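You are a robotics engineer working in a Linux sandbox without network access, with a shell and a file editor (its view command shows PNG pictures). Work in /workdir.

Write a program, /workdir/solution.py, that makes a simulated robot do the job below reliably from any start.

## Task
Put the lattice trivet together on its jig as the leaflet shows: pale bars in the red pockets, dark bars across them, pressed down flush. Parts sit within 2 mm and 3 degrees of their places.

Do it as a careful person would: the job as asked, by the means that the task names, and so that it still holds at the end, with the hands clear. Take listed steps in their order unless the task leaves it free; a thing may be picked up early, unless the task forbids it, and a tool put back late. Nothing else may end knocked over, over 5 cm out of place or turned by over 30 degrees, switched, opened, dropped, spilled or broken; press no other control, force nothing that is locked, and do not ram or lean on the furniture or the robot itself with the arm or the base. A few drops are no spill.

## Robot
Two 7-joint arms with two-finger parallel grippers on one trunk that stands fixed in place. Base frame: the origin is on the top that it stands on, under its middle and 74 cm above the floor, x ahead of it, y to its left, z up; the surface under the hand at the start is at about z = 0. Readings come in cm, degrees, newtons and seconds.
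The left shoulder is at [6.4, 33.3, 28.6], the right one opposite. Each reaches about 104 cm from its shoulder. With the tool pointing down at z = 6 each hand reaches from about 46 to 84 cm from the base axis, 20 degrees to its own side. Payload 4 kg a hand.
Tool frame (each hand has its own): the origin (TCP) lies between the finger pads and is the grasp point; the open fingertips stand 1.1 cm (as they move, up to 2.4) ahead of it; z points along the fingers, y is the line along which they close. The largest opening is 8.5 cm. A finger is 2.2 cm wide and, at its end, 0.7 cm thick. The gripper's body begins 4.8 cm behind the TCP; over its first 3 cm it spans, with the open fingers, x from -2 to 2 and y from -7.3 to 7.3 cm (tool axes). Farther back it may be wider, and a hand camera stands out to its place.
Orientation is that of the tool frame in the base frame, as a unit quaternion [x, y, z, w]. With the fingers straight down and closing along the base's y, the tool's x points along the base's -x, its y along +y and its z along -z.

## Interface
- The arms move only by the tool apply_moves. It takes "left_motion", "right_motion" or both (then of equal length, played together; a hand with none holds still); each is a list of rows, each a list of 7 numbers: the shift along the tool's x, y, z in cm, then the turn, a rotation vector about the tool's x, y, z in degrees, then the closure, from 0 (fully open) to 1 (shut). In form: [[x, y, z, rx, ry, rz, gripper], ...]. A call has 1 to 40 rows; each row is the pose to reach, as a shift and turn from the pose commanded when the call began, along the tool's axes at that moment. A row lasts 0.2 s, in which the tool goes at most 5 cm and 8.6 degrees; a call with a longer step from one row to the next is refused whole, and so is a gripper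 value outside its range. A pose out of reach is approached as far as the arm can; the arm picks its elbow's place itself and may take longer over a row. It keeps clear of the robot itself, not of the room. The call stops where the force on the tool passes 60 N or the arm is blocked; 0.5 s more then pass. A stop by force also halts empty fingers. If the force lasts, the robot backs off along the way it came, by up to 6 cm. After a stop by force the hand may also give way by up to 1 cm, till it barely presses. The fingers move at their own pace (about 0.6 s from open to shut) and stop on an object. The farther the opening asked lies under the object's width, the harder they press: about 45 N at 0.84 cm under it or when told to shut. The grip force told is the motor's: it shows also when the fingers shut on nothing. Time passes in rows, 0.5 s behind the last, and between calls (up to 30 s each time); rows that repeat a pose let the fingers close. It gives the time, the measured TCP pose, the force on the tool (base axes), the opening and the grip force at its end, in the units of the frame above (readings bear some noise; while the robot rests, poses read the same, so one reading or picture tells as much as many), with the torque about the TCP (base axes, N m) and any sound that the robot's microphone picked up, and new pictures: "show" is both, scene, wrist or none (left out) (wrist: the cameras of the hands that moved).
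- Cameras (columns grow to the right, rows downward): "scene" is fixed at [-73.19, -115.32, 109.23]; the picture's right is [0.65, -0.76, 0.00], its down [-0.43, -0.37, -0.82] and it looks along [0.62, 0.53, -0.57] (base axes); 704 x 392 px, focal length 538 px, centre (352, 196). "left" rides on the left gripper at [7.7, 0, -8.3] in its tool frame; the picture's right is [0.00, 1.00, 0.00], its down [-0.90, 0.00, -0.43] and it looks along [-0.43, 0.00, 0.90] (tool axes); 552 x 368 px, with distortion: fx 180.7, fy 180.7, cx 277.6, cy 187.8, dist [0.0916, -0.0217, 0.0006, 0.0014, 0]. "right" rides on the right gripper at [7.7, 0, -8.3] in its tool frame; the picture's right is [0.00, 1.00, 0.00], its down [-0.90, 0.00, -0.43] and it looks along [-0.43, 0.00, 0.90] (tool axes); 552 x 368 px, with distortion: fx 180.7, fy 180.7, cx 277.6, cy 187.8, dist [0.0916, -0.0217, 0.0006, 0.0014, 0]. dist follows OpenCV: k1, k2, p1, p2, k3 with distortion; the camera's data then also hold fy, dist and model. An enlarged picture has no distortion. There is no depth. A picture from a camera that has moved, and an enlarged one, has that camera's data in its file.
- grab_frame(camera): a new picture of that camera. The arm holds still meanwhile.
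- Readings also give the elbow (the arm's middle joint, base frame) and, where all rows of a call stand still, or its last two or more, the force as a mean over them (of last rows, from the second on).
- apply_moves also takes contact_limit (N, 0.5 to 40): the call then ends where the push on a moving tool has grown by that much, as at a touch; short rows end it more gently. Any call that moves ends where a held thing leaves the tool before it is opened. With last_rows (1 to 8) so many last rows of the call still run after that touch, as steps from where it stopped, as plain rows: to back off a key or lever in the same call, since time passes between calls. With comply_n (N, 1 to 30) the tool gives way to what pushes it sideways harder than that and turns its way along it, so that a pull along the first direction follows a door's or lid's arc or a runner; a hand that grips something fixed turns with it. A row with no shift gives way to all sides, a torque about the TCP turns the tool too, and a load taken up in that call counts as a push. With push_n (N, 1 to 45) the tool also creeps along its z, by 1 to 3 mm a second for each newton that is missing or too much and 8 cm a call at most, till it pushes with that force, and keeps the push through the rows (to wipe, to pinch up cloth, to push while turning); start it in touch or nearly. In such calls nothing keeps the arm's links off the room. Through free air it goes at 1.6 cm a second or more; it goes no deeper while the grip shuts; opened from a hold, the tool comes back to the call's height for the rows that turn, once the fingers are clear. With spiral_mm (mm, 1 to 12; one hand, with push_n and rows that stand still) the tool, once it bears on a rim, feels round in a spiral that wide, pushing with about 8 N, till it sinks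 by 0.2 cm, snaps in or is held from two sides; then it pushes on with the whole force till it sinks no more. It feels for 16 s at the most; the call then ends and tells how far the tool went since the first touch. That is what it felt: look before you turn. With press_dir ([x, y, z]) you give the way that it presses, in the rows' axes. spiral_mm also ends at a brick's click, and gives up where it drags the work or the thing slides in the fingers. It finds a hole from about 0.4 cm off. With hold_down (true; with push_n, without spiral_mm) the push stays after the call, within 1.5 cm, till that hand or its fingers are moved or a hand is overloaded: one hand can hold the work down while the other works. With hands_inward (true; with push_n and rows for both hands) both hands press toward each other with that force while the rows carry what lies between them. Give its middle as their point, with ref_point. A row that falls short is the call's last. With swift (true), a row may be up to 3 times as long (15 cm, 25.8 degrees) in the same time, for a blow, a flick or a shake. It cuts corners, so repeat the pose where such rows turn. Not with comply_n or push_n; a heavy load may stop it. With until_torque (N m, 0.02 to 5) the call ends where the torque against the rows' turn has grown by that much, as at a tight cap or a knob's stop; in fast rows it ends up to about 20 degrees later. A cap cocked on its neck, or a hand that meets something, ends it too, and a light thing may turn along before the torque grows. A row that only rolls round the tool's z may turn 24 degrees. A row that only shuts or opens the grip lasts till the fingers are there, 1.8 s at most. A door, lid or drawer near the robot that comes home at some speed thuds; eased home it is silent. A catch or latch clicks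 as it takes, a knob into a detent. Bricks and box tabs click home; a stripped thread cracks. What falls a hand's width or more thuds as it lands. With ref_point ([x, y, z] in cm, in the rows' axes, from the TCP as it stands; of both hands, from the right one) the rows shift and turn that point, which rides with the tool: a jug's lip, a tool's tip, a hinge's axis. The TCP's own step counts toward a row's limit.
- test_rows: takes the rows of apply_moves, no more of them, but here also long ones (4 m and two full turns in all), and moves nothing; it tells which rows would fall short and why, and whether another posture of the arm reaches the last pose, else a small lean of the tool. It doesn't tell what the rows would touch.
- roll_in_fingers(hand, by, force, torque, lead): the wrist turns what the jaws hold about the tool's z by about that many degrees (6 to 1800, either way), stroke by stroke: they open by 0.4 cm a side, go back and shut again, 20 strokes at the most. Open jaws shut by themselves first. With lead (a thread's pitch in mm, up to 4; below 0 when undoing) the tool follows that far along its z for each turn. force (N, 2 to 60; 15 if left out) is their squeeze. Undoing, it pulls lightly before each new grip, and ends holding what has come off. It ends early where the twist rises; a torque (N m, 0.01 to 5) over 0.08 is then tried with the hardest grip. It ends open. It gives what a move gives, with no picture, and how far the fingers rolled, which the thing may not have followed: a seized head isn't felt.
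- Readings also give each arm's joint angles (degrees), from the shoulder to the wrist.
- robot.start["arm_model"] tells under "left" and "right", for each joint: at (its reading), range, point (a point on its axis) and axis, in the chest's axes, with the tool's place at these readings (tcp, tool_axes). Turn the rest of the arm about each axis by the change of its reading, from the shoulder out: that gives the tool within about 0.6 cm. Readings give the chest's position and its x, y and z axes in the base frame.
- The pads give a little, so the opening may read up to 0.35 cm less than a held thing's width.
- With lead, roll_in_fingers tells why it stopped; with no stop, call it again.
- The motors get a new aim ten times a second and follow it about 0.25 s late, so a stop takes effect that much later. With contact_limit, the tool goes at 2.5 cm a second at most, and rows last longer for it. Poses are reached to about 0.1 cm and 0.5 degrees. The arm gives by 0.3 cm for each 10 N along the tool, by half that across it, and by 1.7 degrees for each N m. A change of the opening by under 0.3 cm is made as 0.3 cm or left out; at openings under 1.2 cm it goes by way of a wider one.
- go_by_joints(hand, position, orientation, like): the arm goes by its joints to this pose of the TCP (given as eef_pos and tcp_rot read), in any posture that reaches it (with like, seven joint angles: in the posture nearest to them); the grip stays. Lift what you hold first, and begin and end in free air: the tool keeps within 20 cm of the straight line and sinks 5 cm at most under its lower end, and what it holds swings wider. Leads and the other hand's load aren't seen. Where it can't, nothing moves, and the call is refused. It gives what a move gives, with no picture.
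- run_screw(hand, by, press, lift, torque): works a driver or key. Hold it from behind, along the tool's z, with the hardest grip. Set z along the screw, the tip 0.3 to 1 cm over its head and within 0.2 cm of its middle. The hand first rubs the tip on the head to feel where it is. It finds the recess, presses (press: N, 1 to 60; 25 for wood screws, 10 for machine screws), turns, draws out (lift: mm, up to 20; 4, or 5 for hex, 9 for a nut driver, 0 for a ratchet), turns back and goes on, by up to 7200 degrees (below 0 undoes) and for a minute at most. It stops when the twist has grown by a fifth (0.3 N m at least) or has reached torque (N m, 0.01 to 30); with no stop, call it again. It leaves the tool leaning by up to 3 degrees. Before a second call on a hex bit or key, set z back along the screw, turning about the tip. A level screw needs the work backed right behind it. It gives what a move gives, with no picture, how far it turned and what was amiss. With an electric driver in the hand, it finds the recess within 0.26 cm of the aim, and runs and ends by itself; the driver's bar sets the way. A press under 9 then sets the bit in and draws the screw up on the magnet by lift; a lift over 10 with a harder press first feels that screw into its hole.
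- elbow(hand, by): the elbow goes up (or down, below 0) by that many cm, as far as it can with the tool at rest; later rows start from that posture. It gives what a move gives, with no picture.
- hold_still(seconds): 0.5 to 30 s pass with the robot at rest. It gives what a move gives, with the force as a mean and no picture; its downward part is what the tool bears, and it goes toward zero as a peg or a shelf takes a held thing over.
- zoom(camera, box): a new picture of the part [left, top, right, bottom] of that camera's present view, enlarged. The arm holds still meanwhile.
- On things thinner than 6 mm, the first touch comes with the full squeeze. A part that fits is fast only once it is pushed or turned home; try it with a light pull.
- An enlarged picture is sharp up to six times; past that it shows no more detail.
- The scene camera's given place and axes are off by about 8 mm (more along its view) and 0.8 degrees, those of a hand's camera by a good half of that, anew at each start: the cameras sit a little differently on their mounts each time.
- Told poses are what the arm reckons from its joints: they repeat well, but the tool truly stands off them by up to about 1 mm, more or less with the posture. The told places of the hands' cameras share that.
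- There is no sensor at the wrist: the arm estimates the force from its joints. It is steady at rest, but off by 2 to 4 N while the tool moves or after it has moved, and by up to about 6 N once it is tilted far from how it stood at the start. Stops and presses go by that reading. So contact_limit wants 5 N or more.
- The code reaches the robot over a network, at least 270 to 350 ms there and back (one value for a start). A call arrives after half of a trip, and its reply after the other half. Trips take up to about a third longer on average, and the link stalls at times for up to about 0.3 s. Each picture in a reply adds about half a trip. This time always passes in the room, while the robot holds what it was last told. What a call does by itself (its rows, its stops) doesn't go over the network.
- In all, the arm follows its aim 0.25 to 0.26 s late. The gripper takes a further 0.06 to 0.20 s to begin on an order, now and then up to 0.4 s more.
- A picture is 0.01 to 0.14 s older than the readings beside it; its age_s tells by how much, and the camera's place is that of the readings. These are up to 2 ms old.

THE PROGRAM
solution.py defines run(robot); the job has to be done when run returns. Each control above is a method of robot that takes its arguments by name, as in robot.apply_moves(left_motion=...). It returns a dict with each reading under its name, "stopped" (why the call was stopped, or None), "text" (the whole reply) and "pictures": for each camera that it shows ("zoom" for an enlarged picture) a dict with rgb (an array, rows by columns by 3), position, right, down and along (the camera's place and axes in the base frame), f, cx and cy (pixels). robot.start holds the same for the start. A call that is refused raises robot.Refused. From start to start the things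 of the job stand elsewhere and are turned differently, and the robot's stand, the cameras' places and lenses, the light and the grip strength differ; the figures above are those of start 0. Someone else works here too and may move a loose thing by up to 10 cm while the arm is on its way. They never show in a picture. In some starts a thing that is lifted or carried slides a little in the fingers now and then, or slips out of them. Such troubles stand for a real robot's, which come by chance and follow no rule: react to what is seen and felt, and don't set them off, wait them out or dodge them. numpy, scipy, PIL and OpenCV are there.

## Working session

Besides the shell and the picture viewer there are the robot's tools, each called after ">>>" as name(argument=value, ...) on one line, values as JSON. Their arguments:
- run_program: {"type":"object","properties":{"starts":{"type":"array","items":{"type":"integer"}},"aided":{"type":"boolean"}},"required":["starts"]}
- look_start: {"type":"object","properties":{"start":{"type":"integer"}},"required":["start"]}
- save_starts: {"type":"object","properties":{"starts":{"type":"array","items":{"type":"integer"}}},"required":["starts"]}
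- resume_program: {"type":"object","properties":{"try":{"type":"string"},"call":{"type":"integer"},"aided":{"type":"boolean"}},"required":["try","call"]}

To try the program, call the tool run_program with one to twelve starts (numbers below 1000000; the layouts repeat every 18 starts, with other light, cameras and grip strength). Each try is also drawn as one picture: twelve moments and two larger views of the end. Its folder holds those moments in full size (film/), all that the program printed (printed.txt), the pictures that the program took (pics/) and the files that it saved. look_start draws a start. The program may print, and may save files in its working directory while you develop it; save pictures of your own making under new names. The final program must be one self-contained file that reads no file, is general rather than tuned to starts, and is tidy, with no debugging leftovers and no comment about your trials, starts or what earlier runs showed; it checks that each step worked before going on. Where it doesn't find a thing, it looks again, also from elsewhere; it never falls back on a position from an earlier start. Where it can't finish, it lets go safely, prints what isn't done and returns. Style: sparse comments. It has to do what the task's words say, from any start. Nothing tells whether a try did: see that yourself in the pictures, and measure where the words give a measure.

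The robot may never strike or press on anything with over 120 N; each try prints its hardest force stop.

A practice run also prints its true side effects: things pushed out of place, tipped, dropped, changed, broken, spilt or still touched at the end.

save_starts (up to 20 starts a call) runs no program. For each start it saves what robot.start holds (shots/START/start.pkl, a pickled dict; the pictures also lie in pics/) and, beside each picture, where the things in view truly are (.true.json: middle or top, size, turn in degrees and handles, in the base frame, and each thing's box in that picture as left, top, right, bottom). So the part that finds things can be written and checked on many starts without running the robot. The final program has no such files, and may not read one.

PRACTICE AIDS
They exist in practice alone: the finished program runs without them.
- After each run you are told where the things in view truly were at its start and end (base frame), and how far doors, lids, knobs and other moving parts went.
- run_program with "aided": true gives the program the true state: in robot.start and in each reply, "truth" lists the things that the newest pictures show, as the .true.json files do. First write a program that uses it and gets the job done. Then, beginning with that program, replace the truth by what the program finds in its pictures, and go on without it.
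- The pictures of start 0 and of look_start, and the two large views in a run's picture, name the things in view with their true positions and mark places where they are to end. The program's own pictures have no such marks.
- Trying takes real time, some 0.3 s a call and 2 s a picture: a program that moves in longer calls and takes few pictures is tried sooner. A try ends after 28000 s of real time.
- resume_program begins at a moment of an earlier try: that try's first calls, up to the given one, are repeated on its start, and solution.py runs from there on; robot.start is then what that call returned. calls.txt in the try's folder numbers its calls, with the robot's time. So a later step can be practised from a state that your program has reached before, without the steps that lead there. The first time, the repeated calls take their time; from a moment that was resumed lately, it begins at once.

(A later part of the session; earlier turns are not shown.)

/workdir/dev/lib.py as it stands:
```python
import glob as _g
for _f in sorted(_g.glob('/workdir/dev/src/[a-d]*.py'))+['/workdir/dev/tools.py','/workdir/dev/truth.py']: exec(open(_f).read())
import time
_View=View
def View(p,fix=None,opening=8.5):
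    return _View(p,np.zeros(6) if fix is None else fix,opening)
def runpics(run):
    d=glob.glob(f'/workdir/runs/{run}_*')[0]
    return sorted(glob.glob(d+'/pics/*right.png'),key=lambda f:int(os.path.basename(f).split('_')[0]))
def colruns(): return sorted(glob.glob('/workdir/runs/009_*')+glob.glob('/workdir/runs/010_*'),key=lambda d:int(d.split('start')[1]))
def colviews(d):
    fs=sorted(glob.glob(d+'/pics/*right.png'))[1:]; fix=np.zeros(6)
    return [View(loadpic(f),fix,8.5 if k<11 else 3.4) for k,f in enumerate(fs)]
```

```bash
cd /workdir && cat dev/src/c_find.py dev/src/d_hand.py
```

```text
class Plan:
    """A level grid of square cells, round a point, onto which pictures are projected."""

    def __init__(self, centre, radius, cell):
        steps = np.arange(-radius, radius + cell / 2, cell)
        self.xy, self.cell = np.stack(np.meshgrid(steps, steps), -1) + centre[:2], cell

    def paint(self, view, image, mask, z):
        uv = view.project(np.dstack([self.xy, np.full(self.xy.shape[:2], z)]))
        return sample(image, uv), sample(mask, uv) * view.inside(uv)

    def kernel(self, yaw, boxes):
        """Weights that average over boxes (x, y, half length, half width), turned by yaw."""
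        steps = np.arange(-int(18 / self.cell), int(18 / self.cell) + 1) * self.cell
        u, v = np.moveaxis(np.stack(np.meshgrid(steps, steps), -1) @ flat((0, 0, 0), yaw)[:2, :2], -1, 0)
        half = self.cell / 2
        weights = sum(ramp(abs(u - x), a + half, a - half) * ramp(abs(v - y), b + half, b - half) for x, y, a, b in boxes)
        return weights / weights.sum()

    @staticmethod
    def match(image, kernel):
        return cv2.filter2D(image.astype(np.float32), -1, kernel.astype(np.float32), borderType=cv2.BORDER_CONSTANT)


def tint(rgb):
    """Warmth, redness and brightness, as logarithms."""
    r, g, b = np.moveaxis(np.log(rgb + 8), -1, 0)
    return np.stack([r - b, r - 2 * g + b, (r + g + b) / 3], -1)


def ramp(x, a, b):
    return np.clip((x - a) / (b - a), 0, 1)


def spot_jig(view):
    """Roughly the jig's pose, from the pattern of its ochre plate and eight red pockets."""
    plan = Plan(view.tool[:3, 3], 60, 0.5)
    colours, seen = plan.paint(view, tint(view.rgb), view.clear(), BOARD + PLATE + RIM / 2)
    warmth, redness = colours[..., 0], colours[..., 1]
    red = ramp(redness, -0.05, 0.2) * ramp(warmth, 0.3, 0.5) * seen
    ochre = ramp(redness, 0, -0.12) * ramp(warmth, 0.25, 0.45) * seen
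    pockets = [(s * slot_length(row) / 2, row, 0.9, 1.4) for row in ROWS for s in (-1, 1)]
    around = [(s * 13.3, 0, 1, 11) for s in (-1, 1)] + [(0, s * 12.5, 12, 1) for s in (-1, 1)]
    best = (0.04, None)
    for yaw in range(0, 180, 3):
        plate = plan.kernel(yaw, [(0, 0, 7, 10)]) - plan.kernel(yaw, around)
        score = plan.match(red, plan.kernel(yaw, pockets)) * plan.match(ochre, plate)
        cell = np.unravel_index(score.argmax(), score.shape)
        if score[cell] > best[0]:
            best = score[cell], flat((*plan.xy[cell], BOARD + PLATE), yaw)
    return best[1]


def face_board(view, jig):
    """The jig's pose, turned so that the board's wider margin lies on its -y side."""
    def warmth(T):
        X = apply(T, [(u, -17, -PLATE) for u in range(-30, 31, 2)])
        uv = view.project(X)
        return np.median(np.where(view.inside(uv) & ~view.hidden(X, []), sample(tint(view.rgb), uv[None])[0, :, 0], 0))
    return min((jig @ flip for flip in FLIPS), key=warmth)


def board_tint(views, jig):
    X = apply(jig, [(s * u, v, -PLATE) for s in (-1, 1) for u in range(14, 33, 2) for v in range(-12, 13, 2)])
    seen = [sample(tint(v.rgb), v.project(X)[None])[0, v.inside(v.project(X)) & ~v.hidden(X, [(JIG, jig)])] for v in views]
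    seen = np.concatenate(seen)
    return np.median(seen[seen[:, 0] < np.percentile(seen[:, 0], 70)], 0)


def wood(view, dark, board):
    """How much each pixel looks like the pale or the dark wood, given the board's tint."""
    warmth, redness, _ = np.moveaxis(tint(cv2.GaussianBlur(view.rgb, (0, 0), 0.7)) - board.astype(np.float32), -1, 0)
    if dark:
        return ramp(warmth, 0.35, 0.5) * ramp(redness, 0.01, 0.05) * ramp(redness, 0.27, 0.2)
    return ramp(warmth, 0.3, 0.37) * ramp(warmth, 0.8, 0.7) * ramp(redness, 0.02, -0.01) * ramp(redness, -0.14, -0.11)


class Bar:
    def __init__(self, dark, length, T):
        self.dark, self.length, self.T, self.shape = dark, length, T, BARS[length]

    def __str__(self):
        return f"{'long' if self.length == LONG else 'short'} {'dark' if self.dark else 'pale'} bar"

    def spine(self):
        return apply(self.T, np.outer(np.linspace(-0.5, 0.5, 31), (self.length, 0, 0)))

    def fits(self, slot):
        return (self.dark, self.length) == (slot[0], slot_length(slot[1]))

    def overlaps(self, other):
        return (np.linalg.norm(self.spine()[:, None] - other.spine(), axis=2).min(1) < 1.25).mean() > 0.4

    def lies_on(self, other):
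        apart = self.spine()[:, None] - other.spine()
        return ((np.linalg.norm(apart[..., :2], axis=2) < 1.2) & (apart[..., 2] > 0.7)).any()


def strips(views, dark, board, centre, known):
    """Guesses for bars besides the known ones, the likeliest first: strips of wood colour of the right length."""
    plan = Plan(centre, 30, 0.3)
    maps = [(view, wood(view, dark, board), view.clear([(bar.shape, bar.T) for bar in known if bar.dark == dark])) for view in views]
    layers = {}
    for z in (0.9, 2.3, 3.8, 5.3):
        painted = [plan.paint(*source, z) for source in maps]
        layers[z] = sum(image * seen for image, seen in painted) / np.maximum(sum(seen for _, seen in painted), 1)
    best, which = np.zeros(plan.xy.shape[:2]), np.zeros(plan.xy.shape[:2] + (3,))
    for length in BARS:
        flanks = [(0, s * 2.2, length / 2, 0.4) for s in (-1, 1)]
        ends = [(s * (length / 2 + 1.1), 0, 0.6, 0.5) for s in (-1, 1)]
        for yaw in range(0, 180, 3):
            kernel = plan.kernel(yaw, [(0, 0, length / 2, 0.5)]) - 0.5 * plan.kernel(yaw, flanks) - 0.3 * plan.kernel(yaw, ends)
            for z, layer in layers.items():
                score = plan.match(layer, kernel)
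                which[score > best] = length, yaw, z
                best = np.maximum(best, score)
    guesses = []
    while best.max() > 0.45 and len(guesses) < 12:
        cell = np.unravel_index(best.argmax(), best.shape)
        length, yaw, z = which[cell]
        guesses.append(Bar(dark, length, flat((*plan.xy[cell], z), yaw)))
        local = (plan.xy - plan.xy[cell]) @ guesses[-1].T[:2, :2]
        parallel = np.abs(wrap(2 * (which[..., 1] - yaw))) < 30
        best[parallel & (np.abs(local[..., 0]) < 12) & (np.abs(local[..., 1]) < 1.3)] = 0
    return guesses


def levelled(T):
    """Lays a bar that is nearly flat on the table, the board or the plate exactly so; None for any other."""
    U, _, tall = upright(squared(T))
    for floor in (0, BOARD, BOARD + PLATE):
        if abs(U[2, 0]) < 0.02 and abs(split(inv(T) @ squared(T))[3]) < 9 and abs(U[2, 3] - tall / 2 - floor) < 0.3:
            return flat((*U[:2, 3], floor + tall / 2), heading(U)) @ inv(U) @ squared(T)
    return None


def shown(views, bar, solids):
    """Whether the views show the bar's outline, and both its ends."""
    outlines = [Outline(view, bar.shape, bar.T, 0, solids) for view in views]
    x, votes = np.concatenate([o.X[:, 0] for o in outlines]), np.concatenate([o.support() for o in outlines])
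    ends = [votes[side * x > bar.length / 2 - 0.01] for side in (-1, 1)]
    return votes.sum() > 0.62 * len(votes) and all(end.sum() > max(1.5, 0.35 * len(end)) for end in ends) \
        and evidence(views, bar.shape, bar.T, solids) > 50


def slide(view, shape, T, solids=()):
    """T, unless the view's edges and colours show the bar shifted along its length."""
    hues = tint(cv2.GaussianBlur(view.rgb, (0, 0), 1))[..., :2]
    axis = np.outer(np.arange(0.1 + shape.boxes[0, 0, 0], shape.boxes[0, 1, 0], 0.2), (1, 0, 0))

    def colours(S):
        uv = view.project(apply(S, axis))
        return sample(hues, uv[None])[0, view.inside(uv) & ~view.hidden(apply(S, axis), solids)]

    def merit(S):
        alike = ramp(np.linalg.norm(colours(S) - own, axis=1), 0.25, 0.12)
        return evidence([view], shape, S, solids) + (2 * alike - 1).sum() + 3 * (S is T)

    if len(colours(T)) < 5:
        return T
    own = np.median(colours(T), 0)
    shifted = [fit([view], shape, T @ pose((x, 0, 0)), [0.3, 0.03, 0.02, 0.1, 0.1, 0.2], (0.3, 0.15, 0.1), solids)
               for x in np.arange(-3, 3.1, 0.3)]
    return max([T] + [S for S in shifted if np.linalg.norm((S - T)[:3, 3]) > 0.12], key=merit)


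def best_fit(views, dark, starts, sigma, solids, reaches=(0.7, 0.5, 0.35, 0.2, 0.12, 0.1)):
    fits = [Bar(dark, length, fit(views, BARS[length], T, sigma, reaches, solids)) for length, T in starts]
    return max(fits, key=lambda bar: evidence(views, bar.shape, bar.T, solids))


def lying_square(views, guess, solids):
    starts = [(guess.length, guess.T @ rolled(roll)) for roll in (0, 90, 180, 270)]
    return best_fit(views, guess.dark, starts, [0.5, 0.5, 0.5, 2, 3, 3], solids)


def lying_askew(views, guess, solids):
    """Searches slope, roll and length in turn."""
    def best(starts):
        return best_fit(views, guess.dark, starts, [0.5, 0.5, 0.7, 2, 4, 3], solids)

    bar = best([(guess.length, raised(guess.T, dz) @ pose(turn=(0, pitch, 0)) @ rolled(roll))
                for dz in (-0.6, 0.6) for pitch in (0, 6, -6, 12, -12) for roll in (0, 45, 90)])
    for _ in range(2):
        bar = best([(bar.length, squared(bar.T) @ rolled(roll)) for roll in range(0, 360, 45)])
        bar = best([(bar.length, bar.T @ rolled(roll)) for roll in (0, 11, -11, 22, -22)])
        if shown(views, bar, solids):
            break
        bar = best([(length, bar.T @ pose((x, 0, 0))) for length in BARS for x in np.arange(-4, 5) * 0.8])
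    return bar


def find_bars(views, dark, board, centre, ground, known):
    """The bars of one colour round a point, besides the known ones, each with the way that it lies."""
    bars, searches = list(known), [(lying_square, 28, 12), (lying_askew, 19, 3)]
    while searches and sum(bar.dark == dark for bar in bars) < len(ROWS):
        search, radius, most = searches.pop(0)
        guesses = strips(views, dark, board, centre, bars)
        for guess in [guess for guess in guesses if np.linalg.norm(guess.T[:2, 3] - centre[:2]) < radius][:most]:
            if any(guess.overlaps(other) for other in bars):
                continue
            solids = ground + [(other.shape, other.T) for other in bars]
            bar = search(views, guess, solids)
            level = levelled(bar.T)
            if shown(views, bar, solids) and not any(bar.overlaps(other) for other in bars):
                if level is not None or search is lying_askew:
                    bars.append(Bar(dark, bar.length, bar.T if level is None else level))
                if search is lying_askew:
                    searches.append((search, radius, most))
                    break
    return bars[len(known):]


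def swing(T):
    """Splits a tool's orientation into its lean from straight down (a rotation vector) and its heading."""
    z = T[:3, 2]
    axis = np.cross((0, 0, -1), z)
    lean = axis / (np.linalg.norm(axis) + 1e-12) * np.degrees(np.arctan2(np.linalg.norm(axis), -z[2]))
    return lean, heading(pose(turn=-lean) @ T)


class Hand:
    """One arm; `aim` is the pose last commanded, `at` the pose last read. `bias` keeps both in line with its camera."""

    def __init__(self, robot, side):
        self.robot, self.side = robot, side
        self.sign = 1 if side == "right" else -1
        self.fix, self.bias = np.zeros(6), pose()
        self.read(robot.start)
        self.aim, self.gap = self.at, self.opening

    def read(self, reply):
        self.at = self.bias @ pose(reply[self.side + "_eef_pos"])
        self.at[:3, :3] = Rotation.from_quat(reply[self.side + "_tcp_rot"]).as_matrix()
        self.opening = reply[self.side + "_opening"]
        self.force = np.array(reply[self.side + "_contact_force"])
        self.joints = reply[self.side + "_joint angles"]
        self.stopped, self.reply = reply["stopped"], reply

    def bearing(self, p):
        return np.degrees(np.arctan2(p[1] + self.sign * SHOULDER[1], p[0] - SHOULDER[0]))

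    def twist(self, T):
        """About the angle that the last joint needs for this pose."""
        return wrap(swing(T)[1] - self.bearing(T[:3, 3]))

    def poses(self, path, step):
        """Cuts a path into rows' poses, turning the way round that keeps the last joint off its stop."""
        out, A = [], self.aim
        wrist = self.sign * self.joints[6]
        twist = wrist + wrap(self.twist(A) - wrist)
        for B in path:
            (lean_a, yaw), (lean_b, _) = swing(A), swing(B)
            a, b = A[:3, 3], B[:3, 3]
            turn = self.twist(B) - twist + self.bearing(b) - self.bearing(a)
            n = int(np.ceil(max(np.linalg.norm(b - a) / step, (abs(turn) + np.linalg.norm(lean_b - lean_a)) / 8, 1e-9)))
            for t in np.arange(1, n + 1) / n:
                out.append(pose(a + t * (b - a), lean_a + t * (lean_b - lean_a)) @ downward((0, 0, 0), yaw + t * turn))
            A, twist = B, self.twist(B)
        return out

    def rows(self, poses):
        rows, last = [], np.zeros(3)
        for T in poses:
            row = split(inv(self.aim) @ T)
            other = row[3:] * (1 - 360 / max(np.linalg.norm(row[3:]), 1e-6))
            last = min((row[3:], other), key=lambda turn: np.linalg.norm(turn - last))
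            rows.append([*row[:3].tolist(), *last.tolist(), float(np.clip(1 - self.gap / SPAN, 0, 1))])
        return {self.side + "_motion": rows}

    def reaches(self, *path):
        poses = self.poses(path, 4.0)
        poses = poses[::-1][::len(poses) // 40 + 1][::-1]
        return "fall short" not in self.robot.test_rows(**self.rows(poses))["text"]

    def move(self, *path, gap=None, step=4.0, settle=1, **options):
        """Goes through the poses in straight lines. Tells whether it got there without a stop."""
        self.gap = self.gap if gap is None else gap
        poses = self.poses(path, step) + [path[-1]] * settle
        while poses:
            n = 1
            while n < min(40, len(poses)) and np.linalg.norm(split(inv(self.aim) @ poses[n])[3:]) < 170:
                n += 1
            self.read(self.robot.apply_moves(**self.rows(poses[:n]), **options))
            self.aim, poses = poses[n - 1], poses[n:]
            if self.stopped or self.side + " hand out of reach" in self.reply["text"]:
                self.aim = self.at
                return False
        return True

    def travel(self, T, height, gap=None):
        """Rises to that height, if lower, and goes to T; tries once more with the elbow raised."""
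        for _ in range(2):
            if self.move(raised(self.aim, max(0, height - self.aim[2, 3])), T, gap=gap):
                return True
            self.raise_elbow()
        return False

    def raise_elbow(self):
        try:
            self.read(self.robot.elbow(hand=self.side, by=30))
        except self.robot.Refused:
            return
        self.aim = self.at

    def wound_up(self):
        return abs(self.joints[2]) > 75 or abs(self.sign * self.joints[0] - self.bearing(self.at[:3, 3])) > 75

    def unwind(self, T):
        """Goes to T in the plain posture, elbow up. Only for free air."""
        like = [self.sign * self.bearing(T[:3, 3]), 10, 0, 80, 0, 90, self.sign * self.twist(T)]
        try:
            self.read(self.robot.go_by_joints(hand=self.side, position=T[:3, 3].tolist(), like=[float(q) for q in like],
                                              orientation=Rotation.from_matrix(T[:3, :3]).as_quat().tolist()))
        except self.robot.Refused:
            return
        self.aim = self.at

    def grip(self, gap):
        return self.move(self.aim, gap=gap, settle=2)

    def look(self):
        view = View(self.robot.grab_frame(camera=self.side)["pictures"][self.side], self.fix, self.opening)
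        step = pose(0.25 * (view.tool - self.at)[:3, 3])
        self.bias, self.at, self.aim = step @ self.bias, step @ self.at, step @ self.aim
        return view

    def peer(self, target, yaw, distance, slant):
        """Looks at a point from that side and distance, at that slant from the vertical."""
        T = downward((0, 0, 0), yaw) @ pose(turn=(0, 9.5 - slant, 0))
        T[:3, 3] = target - apply(T @ MOUNT, distance * np.array([0, -0.276, 0.961]))
        self.travel(T, 12, SPAN)
        return self.look()
```

```bash
cd /workdir && head -c 29000 dev/src/e_job.py
```

```text
POSTS = np.array([(0, 0), SHOULDER, (SHOULDER[0], -SHOULDER[1])])
PARK, LOOKOUT = downward((32, 56, 42), 100), downward((36, -12, 40), 0)
CARRY = BOARD + PLATE + HEIGHT + 1.5 + HEIGHT / 2
HOVER = 0.5
HOLDS = [(cost + abs(lean) / 4, flip, offset, lean) for flip in FLIPS for lean in (0, 7, -7, 14, -14, 24, -24)
         for cost, reach in ((0, 0), (1.4, 4.2), (2, 1), (2, 2.1), (5, 7.5)) for offset in {reach, -reach}]
STATIONS = [(0, 0), (24, 0), (-24, 0), (12, 18), (-12, 18), (38, 0), (-38, 0), (20, -12), (-20, -12)]


class Setback(Exception):
    """A step went wrong in a way that a fresh look may mend."""


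def grasp(T, flip, offset, lean, depth):
    """The tool's pose for taking a bar that far off its middle, leaning along it, the tips that far down its sides."""
    U, _, tall = upright(T)
    lift = 1.1 * abs(np.sin(np.radians(lean)))
    return U @ flip @ pose((offset, 0, tall / 2 - 0.7)) @ rolled(180) @ pose(turn=(0, lean, 0)) \
        @ pose((0, 0, depth - 0.7 - lift - TIP))


def fingers(tool, inner, outer):
    """Points in the room that the fingertips take up, between two openings."""
    points = [(x, side * y, TIP - back) for back, thick in ((0, 0.7), (0.5, 0.7), (1, 1.2), (1.7, 1.2), (2.4, 1.2))
              for y in np.linspace(inner / 2, outer / 2 + thick, 4) for side in (-1, 1) for x in (-1.1, -0.55, 0, 0.55, 1.1)]
    return apply(tool, points)


def post_distance(p):
    return np.linalg.norm(p[..., None, :2] - POSTS, axis=-1).min(-1)


class Hunt:
    """The odds of where a bar's way in lies, along and across it from where it was seen."""

    def __init__(self):
        self.x, self.y = np.meshgrid(np.arange(-20, 21) * 0.02, np.arange(-10, 11) * 0.02)
        self.odds = (1 + (self.x / 0.1) ** 2) ** -1.5 * (1 + (self.y / 0.06) ** 2) ** -2

    def best(self):
        cell = cv2.GaussianBlur(self.odds, (0, 0), 1.5).argmax()
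        return pose((self.x.flat[cell], self.y.flat[cell], 0))

    def failed(self, miss, dark):
        """A dark bar sinks half way when it is right in one direction only."""
        along = ramp(abs(self.x - miss[0]), 0.07, 0.02)
        across = ramp(abs(self.y - miss[1]) + 0.12 * abs(miss[5]), 0.1, 0.04)
        neither = (1 - along) * (1 - across)
        chance = 1 - along * across if not dark else neither if abs(miss[2]) > 1.5 else 1 - along * across - neither
        self.odds *= chance + 0.15


class Job:
    def __init__(self, robot):
        self.robot, self.left, self.right = robot, Hand(robot, "left"), Hand(robot, "right")
        self.jig = self.board = None
        self.loose, self.placed, self.tried = [], {}, []
        self.held = self.hold = None
        self.searches = 0

    # Looking

    def ground(self):
        return [(GROUND, self.jig), (JIG, self.jig)]

    def known(self):
        return self.loose + list(self.placed.values())

    def bars(self, but=None):
        return [(bar.shape, bar.T) for bar in self.known() if bar is not but]

    def solids(self, but=None):
        return self.ground() + self.bars(but)

    def find_jig(self):
        right = self.right
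        for x, y in ((0, 0), (0, 25), (4, -30), (14, 0), (-8, 8)):
            right.travel(pose((x, y, 0)) @ LOOKOUT, 0, SPAN)
            views = [right.look()]
            jig = spot_jig(views[0])
            if jig is None:
                continue
            for twist, distance, slant in ((85, 22, 20), (30, 22, 34), (-25, 21, 15), (-85, 24, 30)):
                views.append(right.peer(jig[:3, 3], right.bearing(jig[:3, 3]) + twist, distance, slant))
            score, jig = calibrate(views, jig)
            log("jig", score, split(jig), right.fix)
            if score > 0.75:
                self.jig = face_board(views[0], jig)
                self.board = board_tint(views, self.jig)
                return views
        return None

    def look_round(self, centre, distance=30, slant=24):
        """Three views of a point; steeper ones on every other search for a missing bar."""
        slant -= 12 * (self.searches % 2)
        target = np.array([*centre[:2], 2.5])
        for post in POSTS[1:]:
            away = target[:2] - post
            target[:2] = post + away * max(1, 23 / np.linalg.norm(away))
        yaws = sorted((-45, 0, 45), key=lambda yaw: yaw * swing(self.right.aim)[1], reverse=True)
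        return [self.right.peer(target, yaw, distance, slant) for yaw in yaws]

    def note_bars(self, views, centre):
        """Replaces what is known of the loose bars round a point by what these views show."""
        self.loose = [bar for bar in self.loose if np.linalg.norm(bar.T[:2, 3] - centre[:2]) > 16]
        for dark in (False, True):
            self.loose += find_bars(views, dark, self.board, centre, self.ground(), self.known())
        log("bars", centre.round(), len(self.loose), len(self.placed), *[str(b).replace(" bar", "") + str(split(upright(b.T)[0]).round(1)[[0, 1, 2, 5]]) + f"{roll_of(b.T):.0f}" for b in self.loose if np.linalg.norm(b.T[:2, 3] - centre[:2]) < 19])

    def take_stock(self, spot):
        """Looks from further places, the nearest to the spot first, till all eight bars are accounted for."""
        stations = [apply(self.jig, (*station, 0)) for station in STATIONS]
        for centre in sorted(stations, key=lambda centre: np.linalg.norm(centre[:2] - spot[:2])):
            if len(self.known()) >= len(SLOTS):
                break
            self.note_bars(self.look_round(centre), centre)

    def inspect(self, views, slot):
        """The bar that sits in the slot, or None."""
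        dark, length, home = slot[0], slot_length(slot[1]), self.jig @ slot_pose(*slot)
        ideal = Bar(dark, length, home)
        solids = self.ground() + [(bar.shape, bar.T) for bar in self.known() if not bar.overlaps(ideal)]
        starts = [(length, raised(home, dz) @ pose(turn=(0, pitch, 0))) for dz, pitch in ((0, 0), (0.25, 1.5), (0.25, -1.5), (0.6, 0))]
        starts += [(length, home @ rolled(180))] * (slot not in self.placed)
        bar = best_fit(views, dark, starts, [0.1, 0.1, 0.2, 1, 1, 0.5], solids, (0.3, 0.2, 0.1, 0.1))
        off = np.abs((bar.spine() - ideal.spine()) @ self.jig[:3, :3]).max(0)
        share = support(views, bar.shape, bar.T, solids)
        log("inspect", slot, off.round(2).tolist(), share)
        if slot not in self.placed:
            seen = share > 0.75 and shown(views, bar, solids) and bar.T[:3, 2] @ home[:3, 2] > 0
        elif not dark and any(other.dark for other in self.placed.values()):
            return ideal if share > 0.35 else None
        else:
            seen = share > 0.5
        return bar if seen and (off < (0.2, 0.2, 0.6 if dark else 0.25)).all() else None

    def review(self):
        """Looks which slots are filled, and for any bars that aren't accounted for then."""
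        views = self.look_round(self.jig[:3, 3], 23, 30)
        self.jig = fit(views, JIG, self.jig, [0.2, 0.2, 0.05, 0.05, 0.05, 0.5], (0.4, 0.2, 0.1), self.bars())
        if support(views, JIG, self.jig, self.bars()) < 0.45 and self.find_jig():
            views = self.look_round(self.jig[:3, 3], 23, 30)
        for slot in SLOTS:
            based = not slot[0] or sum(not dark for dark, _ in self.placed) == len(ROWS)
            bar = self.inspect(views, slot) if based else None
            self.placed.pop(slot, None)
            if bar:
                self.placed[slot] = bar
                self.loose = [other for other in self.loose if not other.overlaps(bar)]
        if len(self.known()) < len(SLOTS):
            self.note_bars(views, self.jig[:3, 3])

    # Planning

    def effort(self, tool):
        """A cost for a tool pose: near the arm's own shoulder, near a stop of the wrist, near a post."""
        span = np.linalg.norm(apply(tool, (0, 0, -31)) - (6, -33, 28.6))
        eye, body = apply(tool, [MOUNT[:3, 3], (0, 0, -9)])
        twist = abs(self.right.twist(tool))
        return 8 * max(0, 26 - span) + max(0, twist - 90) / 25 + 20 * (twist > 160) \
            + 0.5 * max(0, 15 - post_distance(eye)) + 3 * max(0, 11.5 - post_distance(body)) \
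            + max(0, -16 - apply(inv(self.jig), eye)[1])

    def blocked(self, points, margin, but):
        """The share of the points that lie in anything but that bar."""
        inside = [shape.holds(T, points, margin) for shape, T in self.solids(but)]
        return np.any(inside + [post_distance(points) < 5.5], 0).mean()

    def caution(self, p):
        """A cost for going again where a grasp or a drag has been tried in vain."""
        return 10 * sum(np.linalg.norm(p - other) < 1.2 for other in self.tried)

    def on_jig(self, bar):
        return (np.abs(apply(inv(self.jig), bar.spine())[:, :2]) < (11.8, 11)).all(1).any()

    def next_bar(self, slot):
        """A bar that is in the way, or else the nearest one for the slot."""
        def distance(bar):
            return np.linalg.norm(bar.T[:2, 3] - self.jig[:2, 3])
        bar = min(filter(self.on_jig, self.loose), key=lambda bar: (not bar.dark, distance(bar)), default=None) \
            or min((bar for bar in self.loose if bar.fits(slot)), key=distance, default=None)
        for _ in range(3):
            bar = next((other for other in self.loose if bar and other is not bar and other.lies_on(bar)), bar)
        return bar

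    def seat(self, slot, hold, yaw=0):
        """The cost and the bar's pose for seating it with this hold, from a tool heading; None if the hold won't do."""
        options = []
        below = [(JIG, self.jig)] + [(bar.shape, bar.T) for bar in self.placed.values()]
        for flip in FLIPS:
            T = self.jig @ slot_pose(*slot) @ flip
            tool = T @ inv(hold)
            depth = T[2, 3] + HEIGHT / 2 - apply(tool, (0, 0, TIP))[2]
            tips = fingers(tool, WIDTH + 0.4, 2.4)
            if tool[2, 2] < -0.9 and depth > 0.6 and not any(shape.holds(S, tips, 0.03).any() for shape, S in below):
                options.append((self.effort(tool) + abs(wrap(swing(tool)[1] - yaw)) / 200, T))
        return min(options, key=lambda option: option[0], default=None)

    def plan_grasp(self, bar, slot):
        """The best way to take the bar, as arguments of grasp(), and the opening to come with; None if there is none."""
        _, across, tall = upright(bar.T)
        options = []
        for cost, *how in HOLDS:
            for extra, depth, play in ((0, tall - 0.4, 2), (1, tall - 0.4, 1.1), (3, 0.85, 2), (4, 0.85, 1.1)):
                tool = grasp(bar.T, *how, depth)
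                if not self.blocked(fingers(tool, across + 0.5, across + play), 0.2, bar):
                    seat = self.seat(slot, inv(tool) @ squared(bar.T), swing(tool)[1])
                    cost += extra + self.effort(tool) + self.caution(tool[:3, 3]) + (min(seat[0], 15) if seat else 15)
                    options.append((cost, tool, ((*how, depth), across + play)))
                    break
        return self.reachable(options)

    def plan_drag(self, bar):
        """Where to press on the bar, and the shift that brings it to where the fingers have room; None if there is none."""
        U, across, tall = upright(bar.T)
        rim = apply(U, [(x, y, 0.35 - tall / 2) for x in np.linspace(-0.5, 0.5, 21) * bar.length for y in (-across / 2, across / 2)])
        room = np.concatenate([fingers(grasp(bar.T, pose(), x, 0, 0.85), across, across + 2) for x in (0, 4.2, -4.2, 7.5, -7.5)])
        options = []
        for x, y in ((0, 2.5), (0, -2.5), (4, 2.5), (4, -2.5), (-4, 2.5), (-4, -2.5), (5, 0), (-5, 0)):
            shift = flat((0, 0, 0), heading(U))[:3, :3] @ (x, y, 0)
            crowding = 60 * sum(self.blocked(rim + t * shift, 0, bar) for t in (0.4, 1)) + 30 * self.blocked(room + shift, 0.2, bar) \
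                + self.caution(U[:3, 3] + shift)
            for cost, *how in HOLDS:
                tool = grasp(bar.T, *how, 0)
                cost += crowding + abs(x) / 4 + self.effort(tool) + self.effort(pose(shift) @ tool)
                options.append((cost, tool, (tool, shift)))
        return self.reachable(options)

    def reachable(self, options):
        """Of options (cost, tool pose, plan), the plan of the cheapest that the arm can get to."""
        for cost, tool, plan in sorted(options, key=lambda option: option[0])[:16]:
            if cost < 45 and self.right.reaches(*self.way_to(raised(tool, 7)), tool):
                log("plan", cost, split(tool)[:3], swing(tool), "twist", self.right.twist(tool))
                return plan
        return None

    def way_to(self, tool):
        """A path for the empty hand that does its turning over the jig."""
        here = self.right.aim
        path = [raised(here, max(0, 12 - here[2, 3]))]
        if abs(wrap(swing(tool)[1] - swing(here)[1])) > 30:
            hub = (self.jig[:3, 3] + tool[:3, 3]) / 2
            path.append(downward((max(hub[0], 28), hub[1], 15), swing(tool)[1]))
        return path + [tool]

    def way_out(self, tool):
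        """A path for the held bar that turns only where it swings clear of the posts."""
        here = self.right.aim
        for t in np.linspace(0, 1, 21):
            step = (tool[:3, 3] - here[:3, 3]) * t
            middle = (here @ self.hold)[:3, 3] + step
            if post_distance(middle) > LONG / 2 + 7 and apply(inv(self.jig), middle)[1] > -9:
                break
        return [pose(step) @ here, tool]

    # Handling

    def drag(self, bar):
        """Slides a bar under the shut fingertips."""
        right, plan = self.right, self.plan_drag(bar)
        if plan is None:
            raise Setback(f"there is no way to get at the {bar}")
        tool, shift = plan
        self.tried.append(bar.T[:3, 3] + shift)
        if right.move(*self.way_to(raised(tool, 7)), raised(tool, 1.5), gap=0):
            right.move(raised(tool, -0.4), step=0.3, contact_limit=8)
            log("  touch", right.at[2, 3] - tool[2, 3], shift)
            if abs(right.at[2, 3] - tool[2, 3]) < 0.35:
                right.move(*[right.aim] * 5, pose(shift) @ right.aim, step=0.3, push_n=12)
                log("  dragged", right.at[:3, 3] - tool[:3, 3], right.force)
                right.aim = right.at
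            right.move(raised(right.aim, 3))

    def pick(self, bar, how, gap):
        right = self.right
        log(" pick", bar, split(upright(bar.T)[0]), roll_of(bar.T), np.array(how[1:]), gap)
        self.tried.append(grasp(bar.T, *how)[:3, 3])
        if not right.move(*self.way_to(raised(grasp(bar.T, *how), 7)), gap=gap):
            raise Setback("the way to the bar is barred")
        for height, along in ((how[3] + 0.7, 0.3), (0, 0.05)):
            view = right.look()
            T = fit([view], bar.shape, bar.T, [along, 0.3, 0.005, 0.01, 0.01, 2], (0.6, 0.4, 0.2, 0.1), self.solids(bar))
            T = slide(view, bar.shape, T, self.solids(bar))
            log("  sight", split(inv(bar.T) @ T), support([view], bar.shape, T, self.solids(bar)))
            if support([view], bar.shape, T, self.solids(bar)) < 0.48 or np.linalg.norm((T - bar.T)[:3, 3]) > 1:
                raise Setback(f"the {bar} is no longer where it was")
            bar.T, tool = T, grasp(T, *how)
            if height:
                arrived = right.move(raised(tool, height))
            else:
                arrived = right.move(raised(tool, how[3] + 0.5), tool, step=0.4, contact_limit=8)
            if not arrived and np.linalg.norm(right.at[:3, 3] - tool[:3, 3]) > 0.25:
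                raise Setback("the fingers met something")
        right.grip(0)
        if not WIDTH - 0.4 < right.opening < 2.5:
            raise Setback("the fingers shut on no bar")
        self.loose.remove(bar)
        self.tried.pop()
        off = split(inv(right.at) @ tool)
        self.held, self.hold = bar, nudge(pose(), off * (1, 0, 1, 0, 1, 0)) @ inv(tool) @ squared(bar.T)
        self.carry(raised(right.aim, max(2.5, CARRY - bar.spine()[:, 2].min())), step=2)
        self.measure(right.look(), True)

    def carry(self, *path, **options):
        arrived = self.right.move(*path, **options)
        self.check_grip()
        if not arrived:
            raise Setback("the bar can't be carried there")

    def check_grip(self):
        if self.right.opening < WIDTH - 0.45 or "left the tool" in (self.right.stopped or ""):
            bar, self.held = self.held, None
            raise Setback(f"the {bar} slipped from the fingers")

    def measure(self, view, any_roll=False):
        """The held bar's pose in this view. `hold` follows it only where the bar has moved in the fingers."""
        self.check_grip()
        shape, guess = self.held.shape, view.tool @ self.hold
        T = fit([view], shape, guess, [0.08, 0.1, 0.06, 0.5, 0.3, 0.5], (0.3, 0.15, 0.1, 0.06))
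        if np.linalg.norm((T - guess)[:3, 3]) > 0.15:
            T = fit([view], shape, T, [0.15, 0.1, 0.15, 0.5, 1, 0.5], (0.15, 0.1, 0.06))
            self.hold = inv(view.tool) @ T
        starts = [guess @ rolled(roll) for roll in (90, 180, 270) if any_roll]
        if support([view], shape, T) < 0.8:
            pivot = apply(view.tool, (0, 0, TIP - 0.7))
            starts += [pose(pivot + guess[:3, 0] * shift + view.tool[:3, 2] * sink, view.tool[:3, 1] * pitch) @ pose(-pivot) @ guess
                       for shift in (0, 0.7, -0.7, 1.5, -1.5) for sink in (0, 0.5) for pitch in (0, 5, -5, 11, -11)]
        others = [fit([view], shape, start, [0.5, 0.2, 0.3, 1, 3, 0.7], (0.5, 0.3, 0.15, 0.1, 0.06)) for start in starts]
        seen = slide(view, shape, max([T] + others, key=lambda S: evidence([view], shape, S) + 6 * (S is T)))
        log("  hold", split(inv(guess) @ seen), support([view], shape, seen), "" if seen is T else "MOVED")
        if support([view], shape, seen) < 0.55:
            raise Setback("the bar isn't seen in the fingers")
        if seen is not T:
            self.hold = inv(view.tool) @ seen
        return seen

    def held_frame(self):
        """In the tool's frame: a frame along the held bar with z towards the hand, and the bar's size along z."""
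        U, _, tall = upright(rolled(180) @ self.hold)
        return rolled(180) @ U, tall

    def turn_over(self, slot):
        """The left hand takes the bar by its end and rolls it, and the right takes it anew."""
        left, right, bar = self.left, self.right, self.held
        slope = pose((33, -2, 22), (45, 0, 0)) @ flat((0, 0, 0), 90)
        middle = slope @ pose((-bar.length / 2, 0, 0))
        tools = [middle @ flip @ inv(self.held_frame()[0]) for flip in FLIPS]
        tool = min(tools, key=lambda T: self.effort(T) + 10 * (apply(inv(slope), T[:3, 3])[0] > -7))
        self.carry(*self.way_out(downward((*tool[:2, 3], 15), swing(tool)[1])), tool)
        seen = self.measure(right.look())
        end = upright(inv(slope) @ seen)[0]
        end = slope @ min((end @ flip for flip in FLIPS), key=lambda T: -T[0, 0]) @ pose((bar.length / 2, 0, 0))
        pinch = end @ pose((TIP - 1.8, 0, 0)) @ pose(turn=(0, -90, 0)) @ flat((0, 0, 0), -90)
        options = []
        for roll in (90, 180, 270):
            turned = end @ rolled(roll) @ inv(end)
            for cost, flip, offset, lean in HOLDS:
                again = middle @ grasp(inv(middle) @ turned @ seen, flip, offset, lean, HEIGHT - 0.4)
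                seat = self.seat(slot, inv(again) @ turned @ seen, swing(again)[1])
                if seat and again[:3, 0] @ tool[:3, 0] > 0 and apply(inv(end), again[:3, 3])[0] < -5.5:
                    options.append((cost + seat[0], turned, again))
        if not options:
            raise Setback("no new hold fits the jig")
        _, turned, again = min(options, key=lambda option: option[0])
        back = pose((0, 0, -9))
        if not (left.move(pinch @ back, gap=4) and left.move(pinch, step=1, contact_limit=10)):
            raise Setback("the left hand can't get at the bar")
        left.grip(0)
        if left.opening < WIDTH - 0.45:
            raise Setback("the left hand missed the bar")
        right.grip(4.5)
        self.held = None
        left.move(turned @ pinch)
        right.move(again, step=1)
        right.grip(0)
        self.held, self.hold = bar, inv(again) @ turned @ seen
        self.check_grip()
        self.stow_left()
        self.measure(right.look(), True)
        self.carry(downward((*right.aim[:2, 3], 15), swing(right.aim)[1]))

    def stow_left(self):
        left = self.left
        if np.linalg.norm(left.aim[:3, 3] - PARK[:3, 3]) > 5:
            left.grip(4)
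            left.move(left.aim @ pose((0, 0, -9)))
            left.travel(PARK, 0)

    def sight_seat(self, slot, flip):
        """From one picture: the held bar's place, how far it is off that place, and the tool's pose in the bar's frame."""
        view = self.right.look()
        seen = self.measure(view)
        if self.seat(slot, self.hold) is None:
            raise Setback("the bar has slid in the fingers")
        held = [(self.held.shape, seen)]
        base = fit([view], JIG, self.jig, [0.08, 0.08, 0.04, 0.1, 0.1, 0.2], (0.25, 0.15, 0.1, 0.05), self.bars() + held)
        if support([view], JIG, base, self.bars() + held) < 0.5:
            raise Setback("the jig isn't where it was")
        if self.held.dark:
            solids = [(JIG, base)] + held + [(bar.shape, bar.T) for bar in self.placed.values() if bar.dark]
            base = fit([view], PALE, base, [0.06, 0.06, 0.02, 0.1, 0.1, 0.2], (0.15, 0.1, 0.05), solids)
        home = base @ slot_pose(*slot) @ flip
        log("  base", split(inv(self.jig) @ base), "miss", split(inv(home) @ seen))
        return home, split(inv(home) @ seen), inv(seen) @ view.tool

    def place(self, slot):
        right, bar, hunt = self.right, self.held, Hunt()
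        rim = HEIGHT if bar.dark else RIM
        _, home = self.seat(slot, self.hold, swing(right.aim)[1])
        flip = inv(self.jig @ slot_pose(*slot)) @ home
        self.carry(*self.way_out(raised(home, CARRY - home[2, 3]) @ inv(self.hold)))
        home, _, grip = self.sight_seat(slot, flip)
        self.carry(raised(home, rim + HOVER) @ grip, step=1)
        home, _, grip = self.sight_seat(slot, flip)
        for _ in range(14):
            tool = home @ hunt.best() @ grip
            right.move(raised(tool, rim + HOVER), raised(tool, -0.4), step=0.15, contact_limit=8)
            self.check_grip()
            log("  down", hunt.best()[:2, 3], split(inv(home) @ right.at @ inv(grip)), right.force)
            if bar.dark and right.at[2, 3] < tool[2, 3] + 0.6:
                right.move(raised(tool, -0.9), step=0.15, contact_limit=15)
                log("  pressed", right.at[2, 3] - tool[2, 3], right.force)
            short = right.at[2, 3] - tool[2, 3]
            if short < 0.25:
                # Pushed into the same corner of their pockets, the pale bars lie in line for the dark ones.
                corner = self.jig[:3, :3] @ (0.1, 0.1, 0) * (not bar.dark)
                right.move(pose(corner) @ raised(tool, short))
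                log("  corner", (right.at[:3, 3] - tool[:3, 3]) @ self.jig[:3, :3], right.force)
                right.grip(2.4)
                self.held, self.placed[slot] = None, Bar(bar.dark, bar.length, home)
                right.move(raised(right.aim, 7), step=2)
                return
            if short > rim + 0.35:
                raise Setback(f"something is in the {bar}'s way")
            home, miss, grip = self.sight_seat(slot, flip)
            hunt.failed(miss, bar.dark)
            self.carry(raised(right.aim, rim + HOVER - short), step=0.5)
        raise Setback(f"the {bar} won't go in")

    def press(self, slot):
        """Presses a dark bar down at its outer crossings with the shut fingertips. Tells whether it feels flush."""
        right, home, felt = self.right, self.jig @ slot_pose(*slot), []
        ends = self.placed[slot].spine()[[0, -1], 2]
        for _, x in sorted(zip(-ends, (ROWS[0], ROWS[-1]))):
            tools = [(abs(lean) / 4, grasp(home @ pose((x, 0, 0)), flip, 0, lean, 0)) for flip in FLIPS for lean in (0, 12, -12, 24, -24)]
            tool = self.reachable([(cost + self.effort(tool), tool, tool) for cost, tool in tools])
            if tool is not None and right.move(*self.way_to(raised(tool, 7)), raised(tool, 2), gap=0):
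                right.move(raised(tool, -1), step=0.2, contact_limit=20)
                log("  press", right.at[2, 3] - tool[2, 3], right.force)
                felt.append(right.at[2, 3] - tool[2, 3])
                right.move(raised(tool, 3))
        return max(felt, default=1) < 0.17

    def set_down(self):
        """Lays the held bar on a free part of the board."""
        right, bar = self.right, self.held
        U, tall = self.held_frame()
        others = np.concatenate([other.spine()[:, :2] for other in self.loose] + [POSTS[:1]])

        def cost(T):
            room = np.linalg.norm(Bar(bar.dark, bar.length, T).spine()[:, None, :2] - others, axis=2).min()
            return self.effort(T @ inv(U)) + 10 * max(0, 4.5 - room) + np.linalg.norm((T - right.aim)[:2, 3]) / 20

        spot = min((self.jig @ flat((side * u, v, tall / 2 - PLATE), yaw)
                    for side in (-1, 1) for u in np.arange(17, 33) for v in (0, 4, -4) for yaw in (90, -90)), key=cost)
        tool = spot @ inv(U)
        lowest = Bar(bar.dark, bar.length, right.aim @ self.hold).spine()[:, 2].min()
        self.carry(raised(right.aim, max(0, CARRY + 0.5 - lowest)), step=2)
        self.carry(*self.way_out(raised(tool, CARRY + 0.5 - spot[2, 3])))
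        right.move(raised(tool, -0.5), step=0.4, contact_limit=8)
        self.check_grip()
        bar.T = spot @ inv(U) @ self.hold
        log("  set down", split(inv(tool) @ right.at), split(bar.T))
        self.loose.append(bar)
        self.held = None
        self.withdraw()

    def withdraw(self):
        right = self.right
        right.grip(max(right.opening + 1, 2.4))
        right.move(raised(right.aim, max(0, 12 - right.aim[2, 3])), step=2)

    def let_go(self):
        """Puts down what is held, and gets both hands clear."""
        self.stow_left()
        if self.held:
            try:
                return self.set_down()
            except Setback:
                if self.held:
                    self.right.move(raised(self.right.aim, -self.right.aim[2, 3]), step=0.4, contact_limit=8)
        self.held = None
        self.withdraw()

    # The job

    def straighten(self):
        right = self.right
        if abs(right.joints[2]) > 40:
            right.raise_elbow()
        if right.wound_up():
            right.move(raised(right.aim, max(0, 36 - right.aim[2, 3])))
            right.unwind(LOOKOUT)
        log("posture", right.joints)

    def prepare(self):
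        for hand, goal in ((self.left, PARK), (self.right, LOOKOUT)):
            hand.move(pose((-6, 0, 5)) @ hand.aim)
            hand.travel(goal, 0)
            if hand.wound_up():
                hand.unwind(goal)
        views = self.find_jig()
        if views is None:
            return False
        ends = [apply(self.jig, (u, 0, 0)) for u in (-24, 24)]
        rounds = [self.look_round(centre) for centre in ends]
        _, self.jig = calibrate(views + rounds[0] + rounds[1], self.jig)
        log("jig", _, split(self.jig), self.right.fix)
        for centre, seen in zip(ends, rounds):
            self.note_bars(seen, centre)
        self.take_stock(self.jig[:3, 3])
        return True

    def advance(self, bar, slot):
        """Puts the bar into the slot, or else aside."""
        plan = self.plan_grasp(bar, slot)
        if plan is None:
            self.drag(bar)
            return self.recover(bar)
        self.pick(bar, *plan)
        wanted = bar.fits(slot) and not any(map(self.on_jig, self.loose))
        if wanted and (slot_pose(*slot) @ inv(self.hold))[2, 2] > -0.5:
            self.turn_over(slot)
        if not (wanted and self.seat(slot, self.hold)):
            return self.set_down()
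        self.place(slot)
        if len(self.placed) == len(ROWS):
            self.review()
            self.take_stock(self.jig[:3, 3])

    def finish(self):
        """Checks the whole lattice and presses the dark bars down. Tells whether all is home."""
        self.review()
        if len(self.placed) == len(SLOTS):
            for slot in SLOTS[len(ROWS):]:
                if not self.press(slot):
                    self.loose.append(self.placed.pop(slot))
        self.take_stock(self.jig[:3, 3])
        return len(self.placed) == len(SLOTS)

    def recover(self, bar=None):
        """Frees the hands, and looks anew round the bar that was being handled and at the jig."""
        spot = self.right.aim[:3, 3]
        self.let_go()
        self.straighten()
        if bar in self.loose:
            spot = bar.T[:3, 3]
        self.note_bars(self.look_round(spot), spot)
        self.review()
        self.take_stock(spot)

    def build(self):
        """Gives what is left undone."""
        if not self.prepare():
            return "the jig w
```

```bash
cd /workdir && tail -c +29001 dev/src/e_job.py; cat dev/log.py dev/xdrop.py dev/build.sh dev/lg.sh
```

```text
asn't found"
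        for _ in range(60):
            self.straighten()
            slot = next((slot for slot in SLOTS if slot not in self.placed), None)
            bar = slot and self.next_bar(slot)
            if slot is None:
                if self.finish():
                    return None
            elif bar:
                try:
                    self.advance(bar, slot)
                except Setback as setback:
                    print("Setback:", setback)
                    self.recover(bar)
            elif self.searches < 4:
                self.searches += 1
                self.loose = []
                self.recover()
            else:
                return f"no {Bar(slot[0], slot_length(slot[1]), None)} was found; {len(self.placed)} of 8 bars are in"
        return f"only {len(self.placed)} of 8 bars are in"


def run(robot):
    job = Job(robot)
    undone = job.build()
    job.right.travel(raised(job.right.aim, 6), 15)
    print("Not done: " + undone if undone else "The trivet is put together.")


np.set_printoptions(suppress=True, precision=2, linewidth=200)
_LOG = []
def log(*a):
    _LOG.append(" ".join(f"{x:.2f}" if isinstance(x, float) else str(x) for x in a))
    open("log.txt", "w").write("\n".join(_LOG) + "\n")
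_read = Hand.read
def _logged(self, reply):
    _read(self, reply)
    odd = [l for l in reply["text"].split("\n") if not l.startswith(("left_", "right_", "chest", "right joint", "left joint", "clock", "taken"))]
    if odd and "force on the tool changed" not in " ".join(odd): log("    !", self.side, reply["clock"], odd, self.joints)
Hand.read = _logged
_print = print
def print(*a):
    log("PRINT", *a); _print(*a)
_look = Hand.look
_POSES = []
def _looked(self):
    v = _look(self)
    _POSES.append([*split(self.at), self.opening, *self.fix, *split(inv(self.at) @ v.told @ inv(MOUNT))])
    np.savetxt("looks.txt", _POSES, "%.3f")
    return v
Hand.look = _looked
import pickle
_HELD, _slide = [], slide
def slide(view, shape, T, solids=()):
    S = _slide(view, shape, T, solids)
    _HELD.append((len(_POSES) - 1, shape.boxes[0, 1, 0] * 2, T, S, len(solids)))
    pickle.dump(_HELD, open("slides.pkl", "wb"))
    return S
_FINDS, _find = [], find_bars
_view_init = View.__init__
def _vi(self, *a):
    _view_init(self, *a); self.n = len(_POSES)
View.__init__ = _vi
def find_bars(views, dark, board, centre, ground, known):
    r = _find(views, dark, board, centre, ground, known)
    if sum(b.dark == dark for b in known) < 4:
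        _FINDS.append(([v.n for v in views], dark, board, centre, ground[0][1], [(b.dark, b.length, b.T) for b in known], [(b.dark, b.length, b.T) for b in r]))
        pickle.dump(_FINDS, open("finds.pkl", "wb"))
    return r

_rng, _drops, _carry = None, [0], Job.carry
def _dropping(self, *path, **options):
    global _rng
    if _rng is None:
        _rng = np.random.default_rng(int(self.robot.start["pictures"]["right"]["rgb"].sum()))
    right = self.right
    poses = right.poses(path, 1.0)
    near = [T for T in poses if (np.abs(apply(inv(self.jig), T[:3, 3])[:2]) < (17, 16)).all()]
    if near and _drops[0] < 5 and _rng.random() < (0.45 if len(poses) > 6 else 0.1):
        _drops[0] += 1
        T = near[_rng.integers(len(near))]
        right.move(T, **options)
        log("TESTDROP", self.held, split(inv(self.jig) @ right.at @ self.hold), len(self.placed))
        right.grip(3.5); right.move(raised(right.aim, 3)); right.grip(0)
        self.check_grip()
    _carry(self, *path, **options)
Job.carry = _dropping
#!/bin/bash
cd /workdir/dev; cat src/[a-e]*.py log.py "$@" > ../solution.py
#!/bin/bash
# short view of a log
grep -v "^  base\|^posture\|^  sight.* 0\.[89].$\|^  hold.* 0\.[89]. $\|^  corner\|^inspect (False.* 0.[0-2].$\|^  press 0.0\|left the tool\|^plan\|^inspect (True.* 0.4.$\|^ pick.*\[0. *0. *1.4\]\|^  down .0. 0.. .[ -]*0.[0-9]* *[ -]*0.[0-9]* *\(-\|0.0\|0. \)\|^inspect (True.* 0.[0-3].$\|^  press -0.0\|^  pressed -\|^  pressed 0.0\|^inspect.* 0\.[89].$\|^plan [0-4]\.\|^jig 0.[89]\|out of reach, approached as far as the arm can: row 1'" $1/log.txt | sed 's/  */ /g; s/\[ /[/g' | cut -c1-${2:-140}
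```

```bash
cd /workdir && cat dev/show.py; echo ------; cat dev/t12.py; echo ------; ls runs | tail -50; ls runs/*/slides.pkl | wc -l; cat dev/xres.py
```

```text
exec(open('/workdir/dev/lib.py').read())
def load(d):
    L=np.loadtxt(d+'/looks.txt'); H=pickle.load(open(d+'/slides.pkl','rb'))
    fs=sorted(glob.glob(d+'/pics/*right.png'),key=lambda f:int(os.path.basename(f).split('_')[0]))[1:]
    return L,H,(lambda i: View(loadpic(fs[i]),L[i,7:13].copy(),L[i,6]))
def crop(v,S,length,sc=3,r=(125,95),marks=True):
    im=draw(v,[(BARS[round(length,1)],S)] if marks else [],sc); c=v.project(S[:3,3])
    x=int(np.clip(c[0],r[0],552-r[0])); y=int(np.clip(c[1],r[1],368-r[1]))
    return im[int((y-r[1])*sc):int((y+r[1])*sc),int((x-r[0])*sc):int((x+r[0])*sc)]
------
exec(open('/workdir/dev/lib.py').read())
for d in ('runs/017_start28','runs/020_start38','runs/020_start36'):
    L=np.loadtxt(d+'/looks.txt')
    fs=sorted(glob.glob(d+'/pics/*right.png'),key=lambda f:int(os.path.basename(f).split('_')[0]))[1:]
    for l,f in zip(L,fs):
        if l[6]<2 and abs(l[0]-32.2)<.5 and abs(l[1]+24)<.5:
            v=View(loadpic(f),l[7:13].copy(),1.4); shape=BARS[LONG]
            guess=v.tool@pose((-4.2,0,TIP-1.4+0.9)); out=[]
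            for x in (0,.4,-.4,1,-1,2,-2):
                T = fit([v], shape, guess@pose((x,0,0)), [0.08, 0.1, 0.06, 0.5, 0.3, 0.5], (0.3, 0.15, 0.1, 0.06))
                out.append(split(inv(guess)@slide(v,shape,T))[0])
            print(os.path.basename(f),np.round(out,2))
------
003_start7
004_start7
005_start7
007_start7
008_start17
009_start0
009_start9
010_start1
010_start10
010_start12
010_start13
010_start15
010_start16
010_start2
010_start29
010_start3
010_start32
010_start4
010_start8
011_start17
012_start17
013_start17
014_start17
015_start17
016_start19
017_start28
017_start30
017_start34
018_start34
019_start34
020_start36
020_start38
020_start50
020_start51
021_start39
021_start40
021_start41
021_start42
021_start44
021_start45
021_start48
021_start52
022_start54
022_start55
022_start57
022_start59
023_start54
023_start57
023_start61
023_start64
16

_prep = Job.prepare
def _p(self):
    ok = _prep(self); self.review(); return ok
Job.prepare = _p
```

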